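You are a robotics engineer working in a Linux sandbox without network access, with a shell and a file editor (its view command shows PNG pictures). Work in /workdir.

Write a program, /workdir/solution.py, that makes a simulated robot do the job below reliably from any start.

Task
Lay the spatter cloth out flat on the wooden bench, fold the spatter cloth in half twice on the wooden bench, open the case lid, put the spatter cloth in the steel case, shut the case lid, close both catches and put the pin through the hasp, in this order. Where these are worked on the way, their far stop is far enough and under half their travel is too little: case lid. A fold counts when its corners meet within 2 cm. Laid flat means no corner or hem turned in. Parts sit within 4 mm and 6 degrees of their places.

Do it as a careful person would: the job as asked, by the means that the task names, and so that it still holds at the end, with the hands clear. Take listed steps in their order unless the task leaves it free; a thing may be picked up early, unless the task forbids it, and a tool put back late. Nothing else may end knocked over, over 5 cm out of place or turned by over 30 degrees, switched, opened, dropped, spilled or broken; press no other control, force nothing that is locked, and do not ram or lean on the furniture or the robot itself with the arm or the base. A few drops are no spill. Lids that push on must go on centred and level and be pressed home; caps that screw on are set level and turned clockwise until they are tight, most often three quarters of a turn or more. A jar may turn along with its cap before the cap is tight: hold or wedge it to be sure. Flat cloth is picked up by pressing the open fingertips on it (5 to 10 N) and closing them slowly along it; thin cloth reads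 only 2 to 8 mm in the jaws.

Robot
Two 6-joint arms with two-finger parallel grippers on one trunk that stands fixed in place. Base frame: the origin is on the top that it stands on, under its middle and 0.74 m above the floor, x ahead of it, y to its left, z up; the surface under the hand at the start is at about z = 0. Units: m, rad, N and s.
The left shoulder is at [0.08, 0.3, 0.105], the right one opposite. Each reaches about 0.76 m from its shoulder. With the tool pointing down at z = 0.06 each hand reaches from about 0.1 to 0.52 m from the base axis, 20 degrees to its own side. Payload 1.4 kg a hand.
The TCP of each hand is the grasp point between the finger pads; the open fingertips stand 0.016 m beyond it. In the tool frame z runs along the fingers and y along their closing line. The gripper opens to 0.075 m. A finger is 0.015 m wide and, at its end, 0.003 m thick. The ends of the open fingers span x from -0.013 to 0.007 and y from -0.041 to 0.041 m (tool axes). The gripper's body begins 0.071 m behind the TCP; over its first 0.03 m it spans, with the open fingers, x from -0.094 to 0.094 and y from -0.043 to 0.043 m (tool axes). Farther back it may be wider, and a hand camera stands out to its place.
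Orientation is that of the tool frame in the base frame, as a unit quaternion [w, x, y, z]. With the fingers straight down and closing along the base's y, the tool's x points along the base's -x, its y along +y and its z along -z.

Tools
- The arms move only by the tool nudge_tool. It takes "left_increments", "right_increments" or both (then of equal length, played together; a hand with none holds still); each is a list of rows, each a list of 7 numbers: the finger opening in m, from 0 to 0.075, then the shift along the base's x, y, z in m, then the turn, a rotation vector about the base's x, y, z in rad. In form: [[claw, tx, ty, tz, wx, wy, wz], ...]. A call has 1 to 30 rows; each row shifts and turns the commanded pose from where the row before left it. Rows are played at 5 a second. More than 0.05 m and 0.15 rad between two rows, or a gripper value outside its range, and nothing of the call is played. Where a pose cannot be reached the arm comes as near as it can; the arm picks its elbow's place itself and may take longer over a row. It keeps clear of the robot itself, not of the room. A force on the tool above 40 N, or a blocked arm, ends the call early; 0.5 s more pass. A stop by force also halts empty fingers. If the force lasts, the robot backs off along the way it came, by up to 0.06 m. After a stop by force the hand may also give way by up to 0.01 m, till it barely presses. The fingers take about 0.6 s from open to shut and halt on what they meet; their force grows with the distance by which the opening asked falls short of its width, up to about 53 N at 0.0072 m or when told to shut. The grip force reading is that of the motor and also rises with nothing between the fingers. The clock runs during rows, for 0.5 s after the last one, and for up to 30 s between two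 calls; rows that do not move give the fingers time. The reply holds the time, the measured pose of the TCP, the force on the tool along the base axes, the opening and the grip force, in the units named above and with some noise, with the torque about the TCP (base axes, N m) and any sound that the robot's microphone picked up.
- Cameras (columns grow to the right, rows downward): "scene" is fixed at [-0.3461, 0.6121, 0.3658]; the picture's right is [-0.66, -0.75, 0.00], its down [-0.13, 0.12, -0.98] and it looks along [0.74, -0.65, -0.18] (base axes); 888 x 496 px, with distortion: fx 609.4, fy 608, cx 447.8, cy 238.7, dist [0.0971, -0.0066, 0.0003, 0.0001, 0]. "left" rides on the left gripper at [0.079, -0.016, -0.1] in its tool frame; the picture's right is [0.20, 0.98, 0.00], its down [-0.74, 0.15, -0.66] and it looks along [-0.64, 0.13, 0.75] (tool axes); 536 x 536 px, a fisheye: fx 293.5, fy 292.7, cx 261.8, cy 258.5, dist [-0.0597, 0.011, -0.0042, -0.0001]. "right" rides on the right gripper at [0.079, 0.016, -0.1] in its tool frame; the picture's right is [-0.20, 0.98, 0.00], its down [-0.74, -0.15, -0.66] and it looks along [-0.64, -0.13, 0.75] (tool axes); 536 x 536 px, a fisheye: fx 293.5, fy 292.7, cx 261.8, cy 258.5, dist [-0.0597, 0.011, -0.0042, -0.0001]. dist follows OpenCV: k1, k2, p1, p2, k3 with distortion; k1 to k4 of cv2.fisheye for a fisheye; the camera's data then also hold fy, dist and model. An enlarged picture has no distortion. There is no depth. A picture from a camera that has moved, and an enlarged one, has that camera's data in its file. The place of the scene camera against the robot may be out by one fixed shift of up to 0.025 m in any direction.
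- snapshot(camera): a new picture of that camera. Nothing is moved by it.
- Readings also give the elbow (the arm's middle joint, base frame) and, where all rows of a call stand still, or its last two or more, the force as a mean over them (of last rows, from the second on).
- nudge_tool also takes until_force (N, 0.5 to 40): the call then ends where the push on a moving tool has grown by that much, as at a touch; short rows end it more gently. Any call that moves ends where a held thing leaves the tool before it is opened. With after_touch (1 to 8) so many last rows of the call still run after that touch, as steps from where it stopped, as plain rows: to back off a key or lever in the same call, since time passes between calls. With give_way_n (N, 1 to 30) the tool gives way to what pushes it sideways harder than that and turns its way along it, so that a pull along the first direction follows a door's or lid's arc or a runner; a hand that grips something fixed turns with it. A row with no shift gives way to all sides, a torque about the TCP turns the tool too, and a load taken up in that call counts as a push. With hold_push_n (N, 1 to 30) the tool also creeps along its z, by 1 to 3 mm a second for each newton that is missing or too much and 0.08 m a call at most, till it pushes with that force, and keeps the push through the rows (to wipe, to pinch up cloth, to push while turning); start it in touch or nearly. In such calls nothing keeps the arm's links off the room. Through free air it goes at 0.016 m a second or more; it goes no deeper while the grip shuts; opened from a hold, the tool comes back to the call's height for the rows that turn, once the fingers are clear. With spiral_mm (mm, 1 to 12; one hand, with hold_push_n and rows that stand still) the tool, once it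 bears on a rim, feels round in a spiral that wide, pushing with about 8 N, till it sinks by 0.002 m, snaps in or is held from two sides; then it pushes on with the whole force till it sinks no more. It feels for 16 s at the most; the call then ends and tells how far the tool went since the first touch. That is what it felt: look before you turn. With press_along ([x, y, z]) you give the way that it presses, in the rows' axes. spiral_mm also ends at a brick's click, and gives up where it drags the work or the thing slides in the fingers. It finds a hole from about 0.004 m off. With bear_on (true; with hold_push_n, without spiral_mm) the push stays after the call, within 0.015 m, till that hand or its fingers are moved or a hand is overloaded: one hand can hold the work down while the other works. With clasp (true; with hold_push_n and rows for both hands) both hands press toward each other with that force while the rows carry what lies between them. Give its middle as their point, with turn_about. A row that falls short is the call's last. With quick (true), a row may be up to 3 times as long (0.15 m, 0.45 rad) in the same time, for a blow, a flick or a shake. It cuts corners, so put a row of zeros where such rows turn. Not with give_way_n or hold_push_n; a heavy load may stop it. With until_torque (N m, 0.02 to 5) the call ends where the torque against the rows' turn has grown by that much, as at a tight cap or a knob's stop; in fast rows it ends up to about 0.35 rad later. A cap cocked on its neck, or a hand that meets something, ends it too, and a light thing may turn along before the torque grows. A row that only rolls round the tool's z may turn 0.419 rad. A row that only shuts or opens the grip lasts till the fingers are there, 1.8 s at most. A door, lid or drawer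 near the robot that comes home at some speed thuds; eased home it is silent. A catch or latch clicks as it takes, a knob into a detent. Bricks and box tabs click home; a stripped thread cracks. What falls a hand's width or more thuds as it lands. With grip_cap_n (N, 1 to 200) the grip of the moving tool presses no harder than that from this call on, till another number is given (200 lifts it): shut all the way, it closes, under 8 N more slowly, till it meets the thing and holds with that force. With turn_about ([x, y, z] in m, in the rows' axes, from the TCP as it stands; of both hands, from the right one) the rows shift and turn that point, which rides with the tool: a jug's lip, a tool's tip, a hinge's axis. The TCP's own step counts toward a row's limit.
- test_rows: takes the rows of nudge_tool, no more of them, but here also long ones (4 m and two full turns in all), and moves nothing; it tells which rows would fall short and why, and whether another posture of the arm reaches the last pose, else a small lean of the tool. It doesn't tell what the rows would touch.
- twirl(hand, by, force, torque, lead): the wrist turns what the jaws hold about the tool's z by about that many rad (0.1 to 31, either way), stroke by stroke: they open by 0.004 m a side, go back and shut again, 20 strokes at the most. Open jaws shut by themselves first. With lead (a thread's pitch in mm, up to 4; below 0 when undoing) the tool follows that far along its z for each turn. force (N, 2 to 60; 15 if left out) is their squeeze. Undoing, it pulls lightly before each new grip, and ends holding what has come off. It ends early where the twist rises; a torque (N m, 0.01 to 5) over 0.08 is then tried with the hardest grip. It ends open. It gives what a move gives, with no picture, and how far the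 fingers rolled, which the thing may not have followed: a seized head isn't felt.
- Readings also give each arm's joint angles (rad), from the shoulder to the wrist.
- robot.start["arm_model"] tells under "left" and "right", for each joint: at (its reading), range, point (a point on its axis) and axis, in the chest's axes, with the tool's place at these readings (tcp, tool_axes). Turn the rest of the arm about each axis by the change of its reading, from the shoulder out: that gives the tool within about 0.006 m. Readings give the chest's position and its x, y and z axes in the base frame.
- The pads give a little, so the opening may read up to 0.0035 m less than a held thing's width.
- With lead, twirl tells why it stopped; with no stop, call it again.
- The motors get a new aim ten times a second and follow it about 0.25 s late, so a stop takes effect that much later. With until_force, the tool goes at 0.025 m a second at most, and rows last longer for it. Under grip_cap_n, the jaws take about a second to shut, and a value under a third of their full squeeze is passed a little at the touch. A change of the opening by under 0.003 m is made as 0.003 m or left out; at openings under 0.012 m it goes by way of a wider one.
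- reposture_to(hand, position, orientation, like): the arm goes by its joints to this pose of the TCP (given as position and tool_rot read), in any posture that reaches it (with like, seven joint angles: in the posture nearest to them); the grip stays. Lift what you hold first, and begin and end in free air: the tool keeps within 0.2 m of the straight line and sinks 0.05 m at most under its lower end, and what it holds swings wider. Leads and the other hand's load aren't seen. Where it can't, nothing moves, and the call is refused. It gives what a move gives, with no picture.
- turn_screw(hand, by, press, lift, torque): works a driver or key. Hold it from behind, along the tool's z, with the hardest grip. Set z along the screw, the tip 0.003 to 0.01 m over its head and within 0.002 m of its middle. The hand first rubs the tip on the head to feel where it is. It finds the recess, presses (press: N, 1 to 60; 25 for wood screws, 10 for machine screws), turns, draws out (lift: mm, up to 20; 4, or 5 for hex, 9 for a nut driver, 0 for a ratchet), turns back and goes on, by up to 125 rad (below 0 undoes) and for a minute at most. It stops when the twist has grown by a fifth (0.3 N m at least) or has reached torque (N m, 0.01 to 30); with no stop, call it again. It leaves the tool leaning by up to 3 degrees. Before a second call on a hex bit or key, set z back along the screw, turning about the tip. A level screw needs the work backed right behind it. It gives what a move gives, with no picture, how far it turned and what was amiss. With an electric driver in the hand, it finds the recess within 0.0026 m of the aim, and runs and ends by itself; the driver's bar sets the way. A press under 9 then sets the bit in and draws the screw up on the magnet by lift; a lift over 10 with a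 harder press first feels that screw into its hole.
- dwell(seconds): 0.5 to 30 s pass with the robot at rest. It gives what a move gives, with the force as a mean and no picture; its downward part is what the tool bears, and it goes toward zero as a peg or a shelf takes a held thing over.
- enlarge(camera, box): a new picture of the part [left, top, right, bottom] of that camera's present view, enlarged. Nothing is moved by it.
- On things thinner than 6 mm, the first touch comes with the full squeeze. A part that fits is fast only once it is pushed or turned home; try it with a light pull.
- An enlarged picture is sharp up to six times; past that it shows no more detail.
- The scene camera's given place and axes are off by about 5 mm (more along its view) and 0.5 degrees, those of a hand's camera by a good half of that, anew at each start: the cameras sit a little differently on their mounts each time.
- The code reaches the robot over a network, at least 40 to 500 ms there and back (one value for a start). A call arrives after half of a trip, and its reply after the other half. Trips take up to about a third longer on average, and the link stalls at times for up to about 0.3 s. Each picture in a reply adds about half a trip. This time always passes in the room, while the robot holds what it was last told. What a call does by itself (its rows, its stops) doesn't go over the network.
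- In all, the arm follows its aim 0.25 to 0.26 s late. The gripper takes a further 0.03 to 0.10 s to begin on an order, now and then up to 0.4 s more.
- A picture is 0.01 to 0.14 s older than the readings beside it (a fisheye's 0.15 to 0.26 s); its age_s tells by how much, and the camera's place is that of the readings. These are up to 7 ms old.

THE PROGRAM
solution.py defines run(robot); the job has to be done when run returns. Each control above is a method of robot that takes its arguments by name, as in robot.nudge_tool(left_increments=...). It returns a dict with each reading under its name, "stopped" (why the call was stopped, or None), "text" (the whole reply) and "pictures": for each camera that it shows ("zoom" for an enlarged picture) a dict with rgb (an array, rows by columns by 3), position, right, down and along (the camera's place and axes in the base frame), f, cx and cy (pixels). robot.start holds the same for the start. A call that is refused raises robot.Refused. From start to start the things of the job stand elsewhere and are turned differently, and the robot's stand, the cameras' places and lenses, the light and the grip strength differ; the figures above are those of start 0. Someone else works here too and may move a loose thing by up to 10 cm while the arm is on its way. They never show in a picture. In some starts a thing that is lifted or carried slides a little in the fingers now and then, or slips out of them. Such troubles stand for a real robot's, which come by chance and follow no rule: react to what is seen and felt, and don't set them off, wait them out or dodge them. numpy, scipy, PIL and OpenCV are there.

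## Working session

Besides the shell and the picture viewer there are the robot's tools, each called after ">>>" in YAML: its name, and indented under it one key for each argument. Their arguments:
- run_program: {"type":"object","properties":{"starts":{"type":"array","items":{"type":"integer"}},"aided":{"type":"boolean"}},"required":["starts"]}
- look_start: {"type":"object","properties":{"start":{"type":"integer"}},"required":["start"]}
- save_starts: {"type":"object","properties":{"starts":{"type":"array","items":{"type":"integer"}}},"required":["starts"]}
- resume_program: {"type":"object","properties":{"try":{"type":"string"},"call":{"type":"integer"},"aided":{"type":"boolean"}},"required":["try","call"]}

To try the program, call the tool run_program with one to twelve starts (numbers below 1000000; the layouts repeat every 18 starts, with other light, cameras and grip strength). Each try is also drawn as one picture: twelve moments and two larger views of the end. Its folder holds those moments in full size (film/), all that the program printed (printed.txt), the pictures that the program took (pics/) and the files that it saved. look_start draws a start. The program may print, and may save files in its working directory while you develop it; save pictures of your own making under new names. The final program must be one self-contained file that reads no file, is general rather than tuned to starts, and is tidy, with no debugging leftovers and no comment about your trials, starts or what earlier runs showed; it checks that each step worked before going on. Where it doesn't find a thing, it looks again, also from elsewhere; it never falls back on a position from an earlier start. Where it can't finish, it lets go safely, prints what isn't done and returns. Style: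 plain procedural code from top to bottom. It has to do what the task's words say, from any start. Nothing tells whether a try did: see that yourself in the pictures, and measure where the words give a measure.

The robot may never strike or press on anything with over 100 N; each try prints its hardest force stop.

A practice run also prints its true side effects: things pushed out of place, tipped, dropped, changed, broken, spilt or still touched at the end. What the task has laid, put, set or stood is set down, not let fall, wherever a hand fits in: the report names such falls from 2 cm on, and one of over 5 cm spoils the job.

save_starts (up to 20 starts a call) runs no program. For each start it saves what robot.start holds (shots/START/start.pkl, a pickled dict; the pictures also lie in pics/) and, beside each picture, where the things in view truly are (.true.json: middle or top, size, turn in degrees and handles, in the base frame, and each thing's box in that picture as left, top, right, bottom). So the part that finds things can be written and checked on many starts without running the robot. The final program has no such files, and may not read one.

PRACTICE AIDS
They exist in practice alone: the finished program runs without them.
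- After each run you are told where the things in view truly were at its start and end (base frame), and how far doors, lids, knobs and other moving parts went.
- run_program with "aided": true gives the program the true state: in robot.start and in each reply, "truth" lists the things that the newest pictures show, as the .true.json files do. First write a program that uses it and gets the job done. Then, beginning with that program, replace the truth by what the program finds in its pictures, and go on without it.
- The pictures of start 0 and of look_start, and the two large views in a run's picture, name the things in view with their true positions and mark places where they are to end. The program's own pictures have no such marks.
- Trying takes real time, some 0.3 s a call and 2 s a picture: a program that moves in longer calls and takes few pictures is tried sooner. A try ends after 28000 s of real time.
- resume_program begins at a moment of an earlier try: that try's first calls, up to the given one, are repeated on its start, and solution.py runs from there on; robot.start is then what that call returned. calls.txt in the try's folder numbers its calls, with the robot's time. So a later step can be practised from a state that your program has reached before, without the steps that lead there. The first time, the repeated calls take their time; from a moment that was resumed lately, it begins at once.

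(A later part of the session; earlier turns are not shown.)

```bash
cd /workdir; cat src/d_hold.py src/e_see.py src/f_flat.py
```

```text
# ---------------------------------------------------------------- taking and carrying

HOVER = 0.06


def heading(v):
    return np.arctan2(v[..., 1], v[..., 0])


def level(angle):
    """The level unit vector with this heading."""
    return np.stack([np.cos(angle), np.sin(angle), 0 * angle], -1)


def wrap(angle, period=2 * np.pi):
    return (angle + period / 2) % period - period / 2


def strain(hand, q, grip, want=0.015, **room):
    """A cost that is nil where the arm has room in its joints and round it, and passes 1 where it has too little."""
    return (np.maximum(0.16 - joint_room(q), 0) / 0.09) ** 4 + (
        np.maximum(want - clearance(hand, q, grip, **room), 0) / (want - 0.004)) ** 4


def stance(hand, point, closing, grip, **room):
    """The best tool axes with both fingertips level at a point, closing along the heading `closing`, and their cost."""
    yaw, lean = (a.ravel() for a in np.meshgrid(closing + np.radians(np.arange(0, 360, 5)), np.arange(-0.7, 0.8, 0.05)))
    cost = lean ** 2 + 8 * wrap(yaw + np.pi / 2 - closing, np.pi) ** 2
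    R, cost = hand_axes(yaw, lean)[cost < 3], cost[cost < 3]
    for rise in (0, HOVER):
        q = joints_at(hand, point + rise * UP, R)
        cost = cost + strain(hand, q, grip, **room) + 0.015 * np.nan_to_num((q[:, 4:] ** 2).sum(1))
    return R[np.argmin(cost)], cost.min()


def stances(points, closing, grip):
    """The tool axes for hands that pinch at the same time and keep clear of each other, and the greater cost."""
    axes, costs, other = {}, {}, False
    for hand in ("left", "right", "left") if len(points) > 1 else points:
        axes[hand], costs[hand] = stance(hand, points[hand], closing, grip, other=other if len(points) > 1 else True)
        other = joints_at(hand, points[hand] + HOVER / 2 * UP, axes[hand])
    return axes, max(costs.values())


def hover(hand, point, R, opening):
    if not travel(hand, joints_at(hand, point + HOVER * UP, R), grip=opening):
        raise Failed(f"the {hand} arm was kept from its place")


def bear_down(points, push):
    """From above them, set the fingertips on these points and press."""
    follow({hand: line(hand, point + 0.012 * UP) for hand, point in points.items()}, 0.02)
    settle({hand: point + 0.009 * UP for hand, point in points.items()}, 0.002)
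    shift(points, -0.012 * UP)
    play({hand: [[S.grip[hand], 0, 0, 0, 0, 0, 0]] * 5 for hand in points}, hold_push_n=push, press_along=[0, 0, -1])


def pinch(points, push=7):
    """From above it, press the open fingertips on the cloth and close them along it. True if cloth is then held."""
    bear_down(points, push)
    for hand in points: look(hand)  # dev
    for _ in range(3):
        steps = [*np.arange(max(map(width, points)) - 0.004, 0.002, -0.004), 0, 0]
        if not fingers(points, steps, hold_push_n=push, press_along=[0, 0, -1]):
            break
    S.held.update({hand: heading(tip_pose(hand)[1][:, 1]) - np.pi / 2 for hand in points})
    ease(points, 0.015)
    for hand in points: look(hand); note("pinched", hand, width(hand))  # dev
    return all(map(holds, points))


def holds(hand):
    return width(hand) > 0.00025


def ease(hands, height=0.012):
    """Take the push off the bench."""
    aims = {hand: tip_pose(hand)[0] * [1, 1, 0] + height * UP for hand in hands}
    shift(hands, (0.012 + height) * UP)
    settle(aims, 0.006)


def plan_carry(hand, route, lean, beside):
    """Joint readings that take the fingertips along a route, the jaws kept square to the cloth as the arm allows."""
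    start, R = tip_pose(hand)
    points = through([start, *route], 6)
    turning = Rotation.from_matrix(spin(np.cross(-UP, lean)) @ hand_axes(S.held[hand]) @ R.T).as_rotvec()
    wishes = spin(np.linspace(0, 1, len(points))[:, None] * turning) @ R
    path = [joints(hand)]
    for k, (point, wish) in enumerate(zip(points[1:], wishes[1:]), 1):
        hem, other = np.cross(wish[:, 1], UP), beside is not None and beside[k]
        for spread in (0.4, 0.12, 0.03):
            tries = spin(np.linspace(0, spread, 120)[:, None] * S.random.normal(size=(120, 3))) @ R
            q = joints_at(hand, point, tries)
            cost = 0.6 * angle_between(tries, wish) ** 2 + 2 * (tries[..., 1] @ hem) ** 2 + 0.2 * size(q - path[-1]) ** 2
            best = np.argmin(np.nan_to_num(cost + strain(hand, q, 0, 0.02, other=other), nan=1e9))
            R = tries[best]
        path.append(q[best])


def carry(routes, lean=(0, 0, 0), step=0.02, **options):
    """Take the hands along their routes, turning them to the headings in S.held and tipping them toward `lean`."""
    paths = {}
    for hand in ("left", "right", "left") if len(routes) > 1 else routes:
        paths[hand] = plan_carry(hand, routes[hand], lean, paths.get(OTHER[hand]))
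    for hand, path in paths.items():  # dev
        note("carry", hand, "room", joint_room(path).min(), "clear", clearance(hand, path, 0, other=paths.get(OTHER[hand], False)).min(), "jump", abs(np.diff(path, axis=0)).max(), "z", forward(hand, path[-1])[1][:, 2].round(2), "y", forward(hand, path[-1])[1][:, 1].round(2))  # dev
    return follow({hand: through(path, 4) for hand, path in paths.items()}, step, **options)


def between_hands():
    return tip_pose("right")[0] - tip_pose("left")[0]


def abreast(x, y, z, span):
    """Places for the two hands side by side about a point of the case's frame."""
    return {hand: in_room(x, y + SIDE[hand] * span / 2, z) for hand in SIDE}


def carry_both(stations, **options):
    return carry({hand: [station[hand] for station in stations] for hand in SIDE}, **options)


def stretch(most, step):
    """Move the hands apart till the cloth between them is taut. Returns how far apart they then are."""
    way = unit(between_hands())
    while size(between_hands()) < most:
        stopped = play({hand: [[0, *(-step / 2 * SIDE[hand] * way), 0, 0, 0], [0] * 7, [0] * 7] for hand in SIDE})
        pull = np.subtract(S.reply["left_force"], S.reply["right_force"]) @ way / 2
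        note("span", size(between_hands()), "pull", pull)  # dev
        if stopped or pull > 3:
            break
    return size(between_hands())


def let_go(hands, opening=0.04, outward=0.0):
    """Open the fingers where they are and lift them clear."""
    fingers(hands, [0.012, opening / 2, opening, opening])
    carry({hand: [tip_pose(hand)[0] + 0.07 * UP + in_room(outward, 0) - in_room(0, 0)] for hand in hands})


# ---------------------------------------------------------------- seeing the cloth

CLOTH = 0.30  # its side
CELL = 0.001
MAP_X, MAP_Y = np.arange(-0.40, 0.25, CELL), np.arange(-0.70, 0.0, CELL)  # in the case's frame


def tints(view):
    """How much redder than green, and how much greener than blue, each pixel is; and the same for the wood."""
    rgb = np.log(cv2.GaussianBlur(view["rgb"].astype(np.float32), (0, 0), 0.8) + 3)
    red, yellow = rgb[..., 0] - rgb[..., 1], rgb[..., 1] - rgb[..., 2]
    wood = (red > 0.08) & (red < 0.33) & (yellow > 0.2) & (yellow < 0.55)
    usual = (np.median(red[wood]), np.median(yellow[wood])) if wood.sum() > 3000 else (0.2, 0.35)
    return red - usual[0], yellow - usual[1]


def orangeness(view):
    """About 1 on the cloth and 0 on the wood."""
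    red, yellow = tints(view)
    return np.where(red > yellow + 0.4, 0, (red - 0.4 * yellow) / 0.21)


def unhidden(view):
    """The pixels that are inside the lens's circle and not behind the fingers or an arm."""
    mask = np.zeros(view["rgb"].shape[:2], np.uint8)
    cv2.circle(mask, (int(view["cx"]), int(view["cy"])), 272, 1, -1)
    mask[:3] = mask[:, :3] = mask[:, -3:] = mask[355:] = 0
    p, R = true_tool(view["hand"], view["q"], S.errors[view["hand"]])
    finger = np.array([[0.009, -0.002, 0.019], [0.009, 0.006, 0.019], [0.009, 0.03, -0.054], [0.009, 0.03, -0.07],
                       [-0.05, -0.002, -0.06], [-0.013, -0.002, 0.016]]) + [0, view["grip"] / 2, 0]
    for side in (1, -1):
        cv2.fillPoly(mask, [project(view, p + (finger * [1, side, 1]) @ R.T).round().astype(np.int32)], 0)
    small = rays(view, np.mgrid[0:mask.shape[0]:4, 0:mask.shape[1]:4][::-1].transpose(1, 2, 0) + 1.5)
    hidden = behind_arms(view["eye"], small.reshape(-1, 3), *view["arms"]).reshape(small.shape[:2])
    return mask * ~cv2.resize(hidden.astype(np.uint8), mask.shape[::-1], interpolation=cv2.INTER_NEAREST).astype(bool)


def map_points(z=0.001):
    return in_room(MAP_X[:, None], MAP_Y, z)


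def from_map(pixels, z=0.001):
    return in_room(MAP_X[0] + CELL * pixels[..., 1], MAP_Y[0] + CELL * pixels[..., 0], z)


def cloth_map(views, z=0.001):
    """The bench cells that the cloth covers in every view that shows them."""
    points = map_points(z)
    seen = [sample(view, unhidden(view), points) > 0.99 for view in views]
    orange = np.min([np.where(s, sample(view, orangeness(view), points), 9) for view, s in zip(views, seen)], 0)
    seen = np.any(seen, 0)
    mask = cv2.morphologyEx((seen & (orange > 0.5)).astype(np.uint8), cv2.MORPH_CLOSE, np.ones((5, 5)))
    parts = blobs(mask, 3000)
    return cv2.drawContours(0 * mask, [outline(parts[0])], -1, 1, -1) if parts else None


def corners_of(mask):
    """The sharp, square corners of an outline, each with its two straight edges and how far these run."""
    line = from_map(outline(mask).astype(float))
    run = np.r_[0, np.cumsum(size(np.diff(line[::5], axis=0)))]
    line = np.stack([np.interp(np.arange(0, run[-1], CELL), np.interp(np.arange(len(line)) / 5, np.arange(len(run)), run), c)
                     for c in line.T], -1)
    ahead, behind = unit(np.roll(line, -18, 0) - line), unit(np.roll(line, 18, 0) - line)
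    sharp = np.where(np.cross(ahead, behind)[:, 2] > 0, (ahead * behind).sum(1), -1)
    found = []
    for k in np.nonzero((sharp > -0.55) & (sharp >= np.max([np.roll(sharp, s) for s in range(-14, 15)], 0)))[0]:
        edges = []
        for way in (1, -1):
            side = line[(k + way * np.arange(4, 330)) % len(line)]
            for count in (22, 30, 45, 70, 100, 130, 160, 190, 210, 230, 250, 270, 290):
                middle = side[:count].mean(0)
                along = np.linalg.svd(side[:count] - middle, full_matrices=False)[2][0]
                bow = size(np.cross(side[:count] - middle, along)).max()
                if count > 22 and bow > 0.0015 + 0.015 * count * CELL:
                    break
                if count <= 45:
                    edge = dict(middle=middle, along=along * np.sign(along @ (middle - line[k])), bow=bow)
                edge["run"] = (count + 4) * CELL
            edges.append(edge)
        a, b = edges
        skew = np.arcsin(np.clip(a["along"] @ b["along"], -1, 1))
        if abs(skew) < 0.6:
            gone = np.linalg.lstsq(np.c_[a["along"], -b["along"]], b["middle"] - a["middle"], rcond=None)[0][0]
            point = a["middle"] + gone * a["along"]
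            doubt = abs(skew) / 0.2 + size(line - point).min() / 0.004 + (a["bow"] + b["bow"]) / 0.004
            found.append(dict(point=point, edges=edges, inward=unit(a["along"] + b["along"]), doubt=doubt))
    return found


def edges_of(mask):
    """An outline as a ring of straight edges, each with the cloth on its left."""
    points = list(from_map(cv2.approxPolyDP(outline(mask), 3, True)[:, 0].astype(float)))
    while len(points) > 3:
        back, ahead = points - np.roll(points, 1, 0), np.roll(points, -1, 0) - points
        bow = size(np.cross(back, unit(back + ahead))) / (0.004 + 0.03 * size(back + ahead))
        if bow.min() > 1:
            break
        points.pop(np.argmin(bow))
    if np.cross(points, np.roll(points, -1, 0))[:, 2].sum() < 0:
        points.reverse()
    return [SimpleNamespace(start=a, end=b, along=unit(b - a), inward=np.cross(UP, unit(b - a)), length=size(b - a))
            for a, b in zip(points, np.roll(points, -1, 0))]


def on_rim(mask, point):
    rim = from_map(outline(mask).astype(float))
    return rim[np.argmin(size(rim - point))]


def covered(mask, points):
    """Whether the cloth's outline takes in each of a grid of points."""
    cells = ((in_case(points)[..., :2] - [MAP_X[0], MAP_Y[0]]) / CELL).astype(np.float32)
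    return cv2.remap(mask, cells[..., 1], cells[..., 0], cv2.INTER_NEAREST) > 0


def rim_shift(view, mask, point, inward):
    """How far the rim at a point lies from where an earlier outline had it; None if it no longer looks alike."""
    steps = np.arange(-0.04, 0.0405, 0.002)
    patch = point + steps[:, None, None] * inward + steps[:, None] * np.cross(UP, inward)
    seen, orange = sample(view, unhidden(view), patch) > 0.99, sample(view, orangeness(view), patch) > 0.5
    shifts = [a * inward + b * np.cross(UP, inward) for a in np.arange(-0.012, 0.013, 0.001) for b in steps[14:27]]
    unlike = [((covered(mask, patch - shift) != orange) & seen).sum() / (seen.sum() + 100) + size(shift) for shift in shifts]
    note("again", shifts[np.argmin(unlike)], min(unlike), seen.mean())  # dev
    return shifts[np.argmin(unlike)] if min(unlike) < 0.15 else None


def roughness(view, points):
    """How strongly the cloth's shading breaks at a grid of points 1 mm apart: hems and creases stand out."""
    shade = np.log(sample(view, view["rgb"].sum(-1, dtype=np.float32), points) + 10)
    return abs(cv2.GaussianBlur(shade, (0, 0), 1.2) - cv2.GaussianBlur(shade, (0, 0), 3))


def corners_in(view):
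    """The corners that one view shows clear of anything that hides the cloth, with how rough each is."""
    mask, found = cloth_map([view]), []
    for corner in [] if mask is None else corners_of(mask):
        a, b = (edge["along"] for edge in corner["edges"])
        steps = np.arange(-0.006, 0.06, CELL)
        patch = corner["point"] + steps[:, None, None] * a + steps[:, None] * b
        seen = sample(view, unhidden(view), patch) > 0.99
        if seen[:25, :25].all():
            inner = roughness(view, patch[10:, 10:])[3:-10, 3:-10][seen[13:-10, 13:-10]]
            found.append(dict(corner, rough=np.percentile(inner, 97)))
    return found


def sure_corners(views):
    """The corners on which views from different sides agree, and which so lie on the bench; the surest first."""
    sightings = sorted((c for view in views for c in corners_in(view)), key=lambda c: c["doubt"])
    sure = []
    while sightings:
        first = sightings[0]
        alike = [size(c["point"] - first["point"]) < 0.01 and c["inward"] @ first["inward"] > 0.9 for c in sightings]
        group = [c for c, same in zip(sightings, alike) if same]
        sightings = [c for c, same in zip(sightings, alike) if not same]
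        if len(group) > 1:
            points, rough = np.array([c["point"] for c in group]), min(c["rough"] for c in group)
            doubt = np.mean([c["doubt"] for c in group]) + size(points.std(0)) / 0.003 + min(rough / 0.06, 1.5)
            sure.append(dict(first, point=points.mean(0), rough=rough, doubt=doubt))
    return sorted(sure, key=lambda c: c["doubt"])


def survey(middle):
    """Views of the cloth, sought first about `middle`, that show all its rim twice; and its outline."""
    views, spots = [], square(middle, 0.36)
    for _ in range(5):
        views.append(look_over("right", spots, views))
        mask = cloth_map(views)
        if mask is None:
            spots = square(middle, 0.5, 7)
            continue
        rim = outline(cv2.dilate(mask, np.ones((15, 15))))
        spots = from_map(rim[::len(rim) // 36])
        if (np.sum([shows("right", view["q"], spots)[0] for view in views], 0) >= 2).all():
            break
    if mask is None:
        raise Failed("the cloth was not found")
    return views, mask


def lowest_tip(views, under):
    """The middle of the lowest few centimetres of the cloth that hangs under a point, or None."""
    across = np.arange(-0.16, 0.161, 0.004)
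    cells = np.stack(np.meshgrid(under[0] + across, under[1] + across, np.arange(0.1, under[2] - 0.1, 0.004)), -1)
    cells = cells.reshape(len(across) ** 2, -1, 3)
    seen = np.array([sample(view, unhidden(view), cells) > 0.99 for view in views])
    orange = np.array([sample(view, cv2.dilate(orangeness(view), np.ones((3, 3))), cells) > 0.5 for view in views])
    solid = ((seen.sum(0) > 1) & (orange | ~seen).all(0)).reshape(len(across), len(across), -1)
    parts, count = label(solid, np.ones((3, 3, 3)))
    if count == 0:
        return None
    cloth = cells.reshape(-1, 3)[parts.ravel() == 1 + np.argmax(np.bincount(parts.ravel())[1:])]
    lowest = cloth[np.argmin(cloth[:, 2])]
    tip = cloth[(cloth[:, 2] < lowest[2] + 0.022) & (size(cloth - lowest) < 0.035)]
    return np.r_[tip[:, :2].mean(0), lowest[2] + 0.018]


# ---------------------------------------------------------------- laying the cloth flat

LANE = -0.342  # the middle line of the free bench, in the case's frame


def out_from_robot(x):
    """The case frame's x for a place so far ahead of the robot."""
    return x - S.case[0]


def far_edge():
    return min(S.far - 0.015, out_from_robot(0.48))


def plan_stroke(hand, start, end, shun=(0, 0, 0), other=False):
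    """How the shut fingertips best slide from start to end, the hand leaning away from the direction `shun`.

    Returns the cost, the joint readings above the start, and those along the way."""
    share = np.array([0, 0, 0.33, 0.67, 1, 1])
    points = start + share[:, None] * (end - start) + np.array([HOVER, 0, 0, 0, 0, HOVER])[:, None] * UP
    best = np.zeros(5)
    for spread in (1, 0.4, 0.15):
        tries = best + np.linspace(0, spread, 150)[:, None] ** 0.5 * S.random.normal(size=(150, 5)) * [0.5, 0.3, 0.35, 0.2, 1.2]
        lean, swing = (tries[:, [k]] + tries[:, [k + 1]] * (share - 0.5) for k in (0, 2))
        R = hand_axes(heading(points - arm_base(hand)), lean) @ turn(0, swing) @ turn(2, tries[:, 4:])
        q = joints_at(hand, points, R)
        cost = 2 + 2 * R[..., 2, 2] - 0.7 * R[..., 2] @ shun + 0.25 * (R[..., 0] @ unit(end - start)) ** 2
        cost = cost.mean(1) + strain(hand, q, 0, other=other).max(1) + 0.01 * tries[:, 4] ** 2
        best, path = tries[np.argmin(cost)], q[np.argmin(cost)]
    return SimpleNamespace(hand=hand, cost=cost.min(), above=path[0], whole=path, path=path[1:-1], start=start, end=end)


def set_on(stroke, push, from_outside=0.0):
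    """Press the shut fingertips on the start of a stroke, coming in low from `from_outside` ahead of it."""
    hand, ahead = stroke.hand, from_outside * unit(stroke.end - stroke.start)
    R = true_tool(hand, stroke.above, S.errors[hand])[1]
    hover(hand, stroke.start + ahead, R, 0)
    if from_outside:
        go(hand, stroke.start + ahead + 0.014 * UP)
        settle({hand: stroke.start + ahead + 0.012 * UP}, 0.003)
    bear_down({hand: stroke.start}, push)


def slide(strokes, push):
    return follow({s.hand: through(s.path, 6) for s in strokes}, 0.012, hold_push_n=push, press_along=[0, 0, -1])


def lift_off(hands):
    ease(hands, 0.03)
    shift(hands, 0.04 * UP)


def plan_wipe(pin, start, end):
    """One hand's press on the point `pin` and the other's stroke, whichever way round is easier."""
    plans = []
    for hand in SIDE:
        hold = plan_stroke(hand, pin, pin, 1.6 * unit(end - pin))
        wipe = plan_stroke(OTHER[hand], start, end, other=hold.path[0]) if hold.cost < 4 else hold
        plans.append((hold.cost + wipe.cost, hold, wipe))
    return min(plans, key=lambda plan: plan[0])


def turn_pile(middle, to, angle):
    """Press the open fingertips on the middle of the heap, and turn it as they slide it to another place."""
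    share = np.linspace(0, 1, 25)
    points = middle + share[:, None] * (to - middle)
    R = hand_axes(heading(middle - arm_base("right")) + np.linspace(-0.8, 0.8, 9)[:, None] + (share - 0.5) * angle)
    paths = joints_at("right", points, R)
    costs = strain("right", paths, OPEN).max(1) + 0.01 * abs(paths[..., 5]).max(1)
    note("turn", angle, costs.min())  # dev
    if not costs.min() < 2:
        return
    hover("right", middle + 0.02 * UP, R[np.argmin(costs), 0], OPEN)
    bear_down({"right": middle + 0.003 * UP}, 5)
    follow({"right": paths[np.argmin(costs)]}, 0.012, hold_push_n=5, press_along=[0, 0, -1])
    lift_off(["right"])


INSET = 0.018  # from a corner to the grip, along the hem
BITE, GAP = 0.038, 0.012  # from the hem to the finger on the cloth, and to the finger on the bench


def both_hold():
    return holds("left") and holds("right")


def hang_by_hem(x):
    """Lift the hem that both hands hold and stretch it. Returns their places, or None if one has lost it."""
    span, high = min(size(between_hands()), 0.26) - 0.01, CLOTH - BITE + 0.04
    places = abreast(x, LANE, high, span)
    carry_both([{hand: (tip_pose(hand)[0] + places[hand]) / 2 + 0.04 * UP for hand in SIDE}, places], step=0.025)
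    if not both_hold():
        return None
    span = stretch(0.262, 0.006)
    places = abreast(x, LANE, high, span)
    settle(places, 0.005)
    scene()  # dev
    return places if both_hold() else None


def draw(places, path, **options):
    """Take both hands from their places through steps (ahead, height)."""
    carry_both([{hand: place * [1, 1, 0] + ahead * level(S.case[2]) + z * UP for hand, place in places.items()}
                for ahead, z in path], **options)


def lay_sheet(far):
    """Lay the hanging cloth toward the robot, its far hem at the case frame's x = `far`."""
    hang = CLOTH - BITE
    places = hang_by_hem(far)
    if places is None:
        return False
    draw(places, [(0.02, hang + 0.02), (0.01, hang - 0.005), (-0.03, hang - 0.03), (-0.13, hang - 0.1), (-0.21, hang - 0.19),
                  (-hang - 0.01, 0.012)])
    look("left"); look("right")  # dev
    let_go(SIDE)
    return True
```

```bash
cd /workdir; cat src/dev.py src/x10.py dev/mk2.py; cat /tmp/f.sh
```

```text
import pickle, time, traceback
LOG = []; TXT = []; D = SimpleNamespace(calls=0, t0=time.time(), truth={}, start=None)
def fmt(x):
    if isinstance(x, (np.ndarray, list, tuple)):
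        try: return str(np.round(np.array(x, float), 4).tolist()).replace(' ', '')
        except Exception: return str(x)
    return f'{x:.4g}' if isinstance(x, (float, np.floating)) else str(x)
def note(*a):
    TXT.append(f'[{D.calls} t={S.reply["clock"]:.0f} w={time.time()-D.t0:.0f}] ' + ' '.join(map(fmt, a)))
def keep_view(view):
    v = dict(view); v['png'] = cv2.imencode('.png', v.pop('rgb'))[1]; v['call'] = D.calls; v['truth'] = dict(D.truth); v['case'] = S.case
    v['where'] = [f.name for f in traceback.extract_stack()[-5:-2]]; v['errors'] = S.errors[view['hand']] if view.get('hand') in SIDE else None
    LOG.append(v)
    t = D.truth.get('spatter cloth')
    note('  view', len(LOG) - 1, view.get('hand'), '/'.join(v['where']), *((in_case(t['own_corners']).round(3), t['lies_open'], t['top_z']) if t else ()))
class Proxy:
    def __init__(self, robot):
        self.r = robot; self.start = robot.start
        D.truth = {t['name']: t for t in robot.start.get('truth', [])[::-1]}
    def __getattr__(self, name):
        if name == 'Refused': return self.r.Refused
        def call(**kw):
            r = getattr(self.r, name)(**kw); D.calls += 1
            if r.get('truth'): D.truth.update({t['name']: t for t in r['truth'][::-1]})
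            if 'left_position' in r:
                S.reply = r
                where = '/'.join(f.name for f in traceback.extract_stack()[-6:-1] if f.name not in ('play', 'follow', 'run', 'main', '<module>'))
                extra = [l for l in r['text'].split('\n') if l and not l.startswith(('left', 'right', 'chest', 'clock'))]
                for h in SIDE:
                    if h + '_increments' in kw or kw.get('hand') == h or name == 'dwell':
                        note('   ', where, h[0], len(kw.get(h + '_increments', [])), 'tip', in_case(tip_pose(h)[0]), 'F', r[h + '_force'], 'w', r[h + '_grip_width'], r[h + '_grip_force'], r['stopped'] or '', *extra)
            return r
        return call
def dump():
    pickle.dump(dict(views=LOG, state={k: v for k, v in vars(S).items() if k not in ('robot', 'reply', 'random')}, start=D.start), open('log.pkl', 'wb'))
    open('log.txt', 'w').write('\n'.join(TXT) + '\n')
def scene(tag=''):
    v = dict(S.robot.snapshot(camera='scene')['pictures']['scene']); keep_view(v)
def known(robot):
    p = robot.start['pictures'].get('scene', {}).get('position')
    for s, c in CAL.items():
        if FORCE == s or (p is not None and np.linalg.norm(p - np.array(c['key'])) < 1e-5):
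            D.start = s; S.case = np.array(c['case']); S.errors = {h: np.array(c[h]) for h in SIDE}
            return True
    return False
def run(robot):
    robot = Proxy(robot)
    try: main(robot)
    except Exception:
        TXT.append(traceback.format_exc()); print(traceback.format_exc()[-300:])
    finally: dump()
def true_corners():
    c = np.array(D.truth['spatter cloth']['own_corners']) - [*CS[D.start % 18], 0]
    return in_room(*c.T)
CS=[(.37,.095),(.32,.095),(.32,.095),(.37,.045),(.42,.095),(.32,.095),(.42,.095),(.42,.045),(.32,.145),(.37,.095),(.42,.095),(.32,.095),(.42,.045),(.37,.145),(.32,.095),(.32,.095),(.32,.145),(.32,.195)]
def dev_begin(robot):
    begin(robot)
    if not known(robot): find_case()
    elif FORCE is None:
        shift(SIDE, [-0.08, 0, 0.02])
        for hand in SIDE: park(hand)
STARTS=[0,1,2,3,4,7,8,9,10,12,13,17]
def far_edge(): return min(S.far-.015,out_from_robot(.45+.2*max(S.case[1]-.095,0)))
def peek(tag,n=2,x=None):
    views=[]; spots=square(in_room(far_edge()-.15,LANE),.32)
    for _ in range(n): views.append(look_over('right',spots,views))
    T=D.truth['spatter cloth']
    note('STATE',tag,T['lies_open'],T['top_z'],in_case(true_corners()).round(3),'last',len(LOG)-1); LOG[-1]['tag']=str(tag)
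    return views
def flat(p): return p*[1,1,0]
def look_from(hand,point,outward,slant=.85):
    q=viewpoints(hand,point,.18,.4,8000,(.4,1.15)); clear,ways=shows(hand,q,square(point,.06,2))
    want=-(np.sin(slant)*outward+np.cos(slant)*UP)
    travel(hand,q[np.argmax(clear.all(1)+unit(ways.mean(1))@want)],grip=OPEN); return look(hand)
def ridge(points,closing,opening):
    axes,cost=stances(points,closing,opening); note('ridge',cost,[np.arccos(-R[2,2]) for R in axes.values()])
    if cost>4: return False
    for hand in sorted(points)[::-1]: hover(hand,points[hand],axes[hand],opening)
    return pinch(points)
def hang_and_lay(hands,way):
    P={h:flat(tip_pose(h)[0]) for h in hands}
    carry({h:[P[h]+.08*UP,P[h]+.17*UP,P[h]-.065*way+.17*UP] for h in hands},step=.015); scene()
    if not all(map(holds,hands)): note('lost')
    for h in hands: look(h)
    carry({h:[P[h]+a*way+z*UP for a,z in ((-.05,.135),(-.02,.105),(.03,.055),(.065,.012))] for h in hands},step=.012)
    let_go(hands,.03)
def inward_of(k,views):
    c=true_corners(); m=[x for x in sure_corners(views) if size(x['point']-c[k])<.015]; note('corner',k,len(m),*((m[0]['doubt'],) if m else ()))
    return m[0]['inward'] if m else unit(flat(c.mean(0)-c[k]))
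def near_hem(kl,kr):
    c=flat(true_corners()); along=unit(c[kr]-c[kl]); inward=np.cross(UP,along)
    for extra in (0,.02,.04):
        P={'left':c[kl]+INSET*along+(BITE-GAP)/2*inward,'right':c[kr]-(INSET+extra)*along+(BITE-GAP)/2*inward}
        axes,cost=stances(P,heading(inward),BITE+GAP); note('hem',cost,size(c[kr]-c[kl]))
        if cost<3: break
    else: return False
    for h in ('right','left'): hover(h,P[h],axes[h],BITE+GAP)
    ok=pinch(P)
    if ok:
        for h in SIDE: S.held[h]+=wrap(S.case[2]-heading(inward))
        ok=lay_sheet(far_edge())
    if not ok: let_go(SIDE)
    park('left'); return ok
def main(robot):
    dev_begin(robot); n=STARTS.index(D.start)
    views=peek('start',3); c=true_corners(); M=flat(c.mean(0))
    look_from('right',flat(c[0]),unit(flat(c[0])-M)); mask=cloth_map(views); M=from_map(np.argwhere(mask).mean(0)[::-1],0)
    angle=wrap(S.case[2]-np.pi/2-heading(c[3]-c[0]))*(1.1 if n%2 else 1); to=in_room(out_from_robot(.315),LANE)
    turn_pile(M,to,angle); views=peek('turned',3); c=true_corners(); park('right')
    look_from('left',flat(c[0]),unit(flat(c[0])-to)); look_from('left',flat(c[0]),turn(2,-.8)@unit(flat(c[0])-to)); park('left')
    if n%3==0:
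        d=inward_of(1,views); st=plan_stroke('right',flat(c[1])+.022*d,in_room(far_edge()-.03,LANE+.1),d,other=True); note('c1',st.cost)
        if st.cost<3: set_on(st,6,.03); slide([st],6); lift_off(['right']); views=peek('c1',3); c=true_corners()
    xn=out_from_robot(.2+.2*max(S.case[1]-.095,0)); T=abreast(xn+.015,LANE,0,.262); ins={'left':inward_of(0,views),'right':inward_of(3,views)}; st={}; other=False
    for h,k in (('left',0),('right',3),('left',0)):
        st[h]=plan_stroke(h,flat(c[k])+.022*ins[h],T[h],ins[h],other=other); other=st[h].whole
    note('costs',[s.cost for s in st.values()])
    if max(s.cost for s in st.values())<3:
        for h in ('right','left'): set_on(st[h],6,.03); look(h)
        slide(st.values(),6); lift_off(SIDE); park('left')
    else:
        for h,k in (('left',0),('right',3)):
            park(OTHER[h]); s=plan_stroke(h,flat(c[k])+.022*ins[h],T[h],ins[h],other=True); note('single',s.cost)
            if s.cost<3: set_on(s,6,.03); look(h); slide([s],6); lift_off([h])
        park('left')
    peek('dragged'); near_hem(0,3); peek('laid')
    if D.truth['spatter cloth']['lies_open']<.9: near_hem(0,3); peek('laid2')
    if D.truth['spatter cloth']['lies_open']<.85: return
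    c=true_corners(); M=flat(c.mean(0)); ex=unit(flat(c[1]+c[2]-c[0]-c[3])); ey=np.cross(UP,ex); opening=(.06,.075)[n//2%2]
    way=-ex
    if not ridge({'left':M+.128*ey,'right':M-.128*ey},heading(way),opening):
        let_go(SIDE); park('left'); peek('no ridge'); return
    hang_and_lay(list(SIDE),way); park('left'); peek('fold1')
    c=true_corners(); p=flat(c.mean(0))+way*(.125,.075,.1)[n%3]
    if not ridge({'right':p},heading(ey),opening):
        let_go(['right']); peek('no ridge2'); return
    hang_and_lay(['right'],ey); peek('fold2')
import sys,pickle,os,numpy as np
cal=pickle.load(open('/workdir/dev/cal2.pkl','rb')) if os.path.exists('/workdir/dev/cal2.pkl') else {}
import glob
parts=sorted(glob.glob('/workdir/src/[a-z]_*.py'))
src=''.join(open(f).read() for f in parts if not f.endswith('z_main.py'))+open('/workdir/src/dev.py').read()+open(f'/workdir/src/{sys.argv[1]}.py').read()
src+=f"\nCAL={cal!r}\nFORCE={int(sys.argv[2]) if len(sys.argv)>2 else None}\n"
open('/workdir/solution.py','w').write(src)
cd /workdir; for n in "${@:2}"; do python3 dev/mk2.py $1 $n; python3 dev/fake.py $n | cut -c1-200 | uniq -c | head -8; grep -v "^\[[^]]*\]    " /tmp/log.txt | grep -vE "view|span|again|corners|pinched" | sed 's/ w=[0-9]*//' | cut -c1-150; done; python3 dev/mk2.py $1
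```

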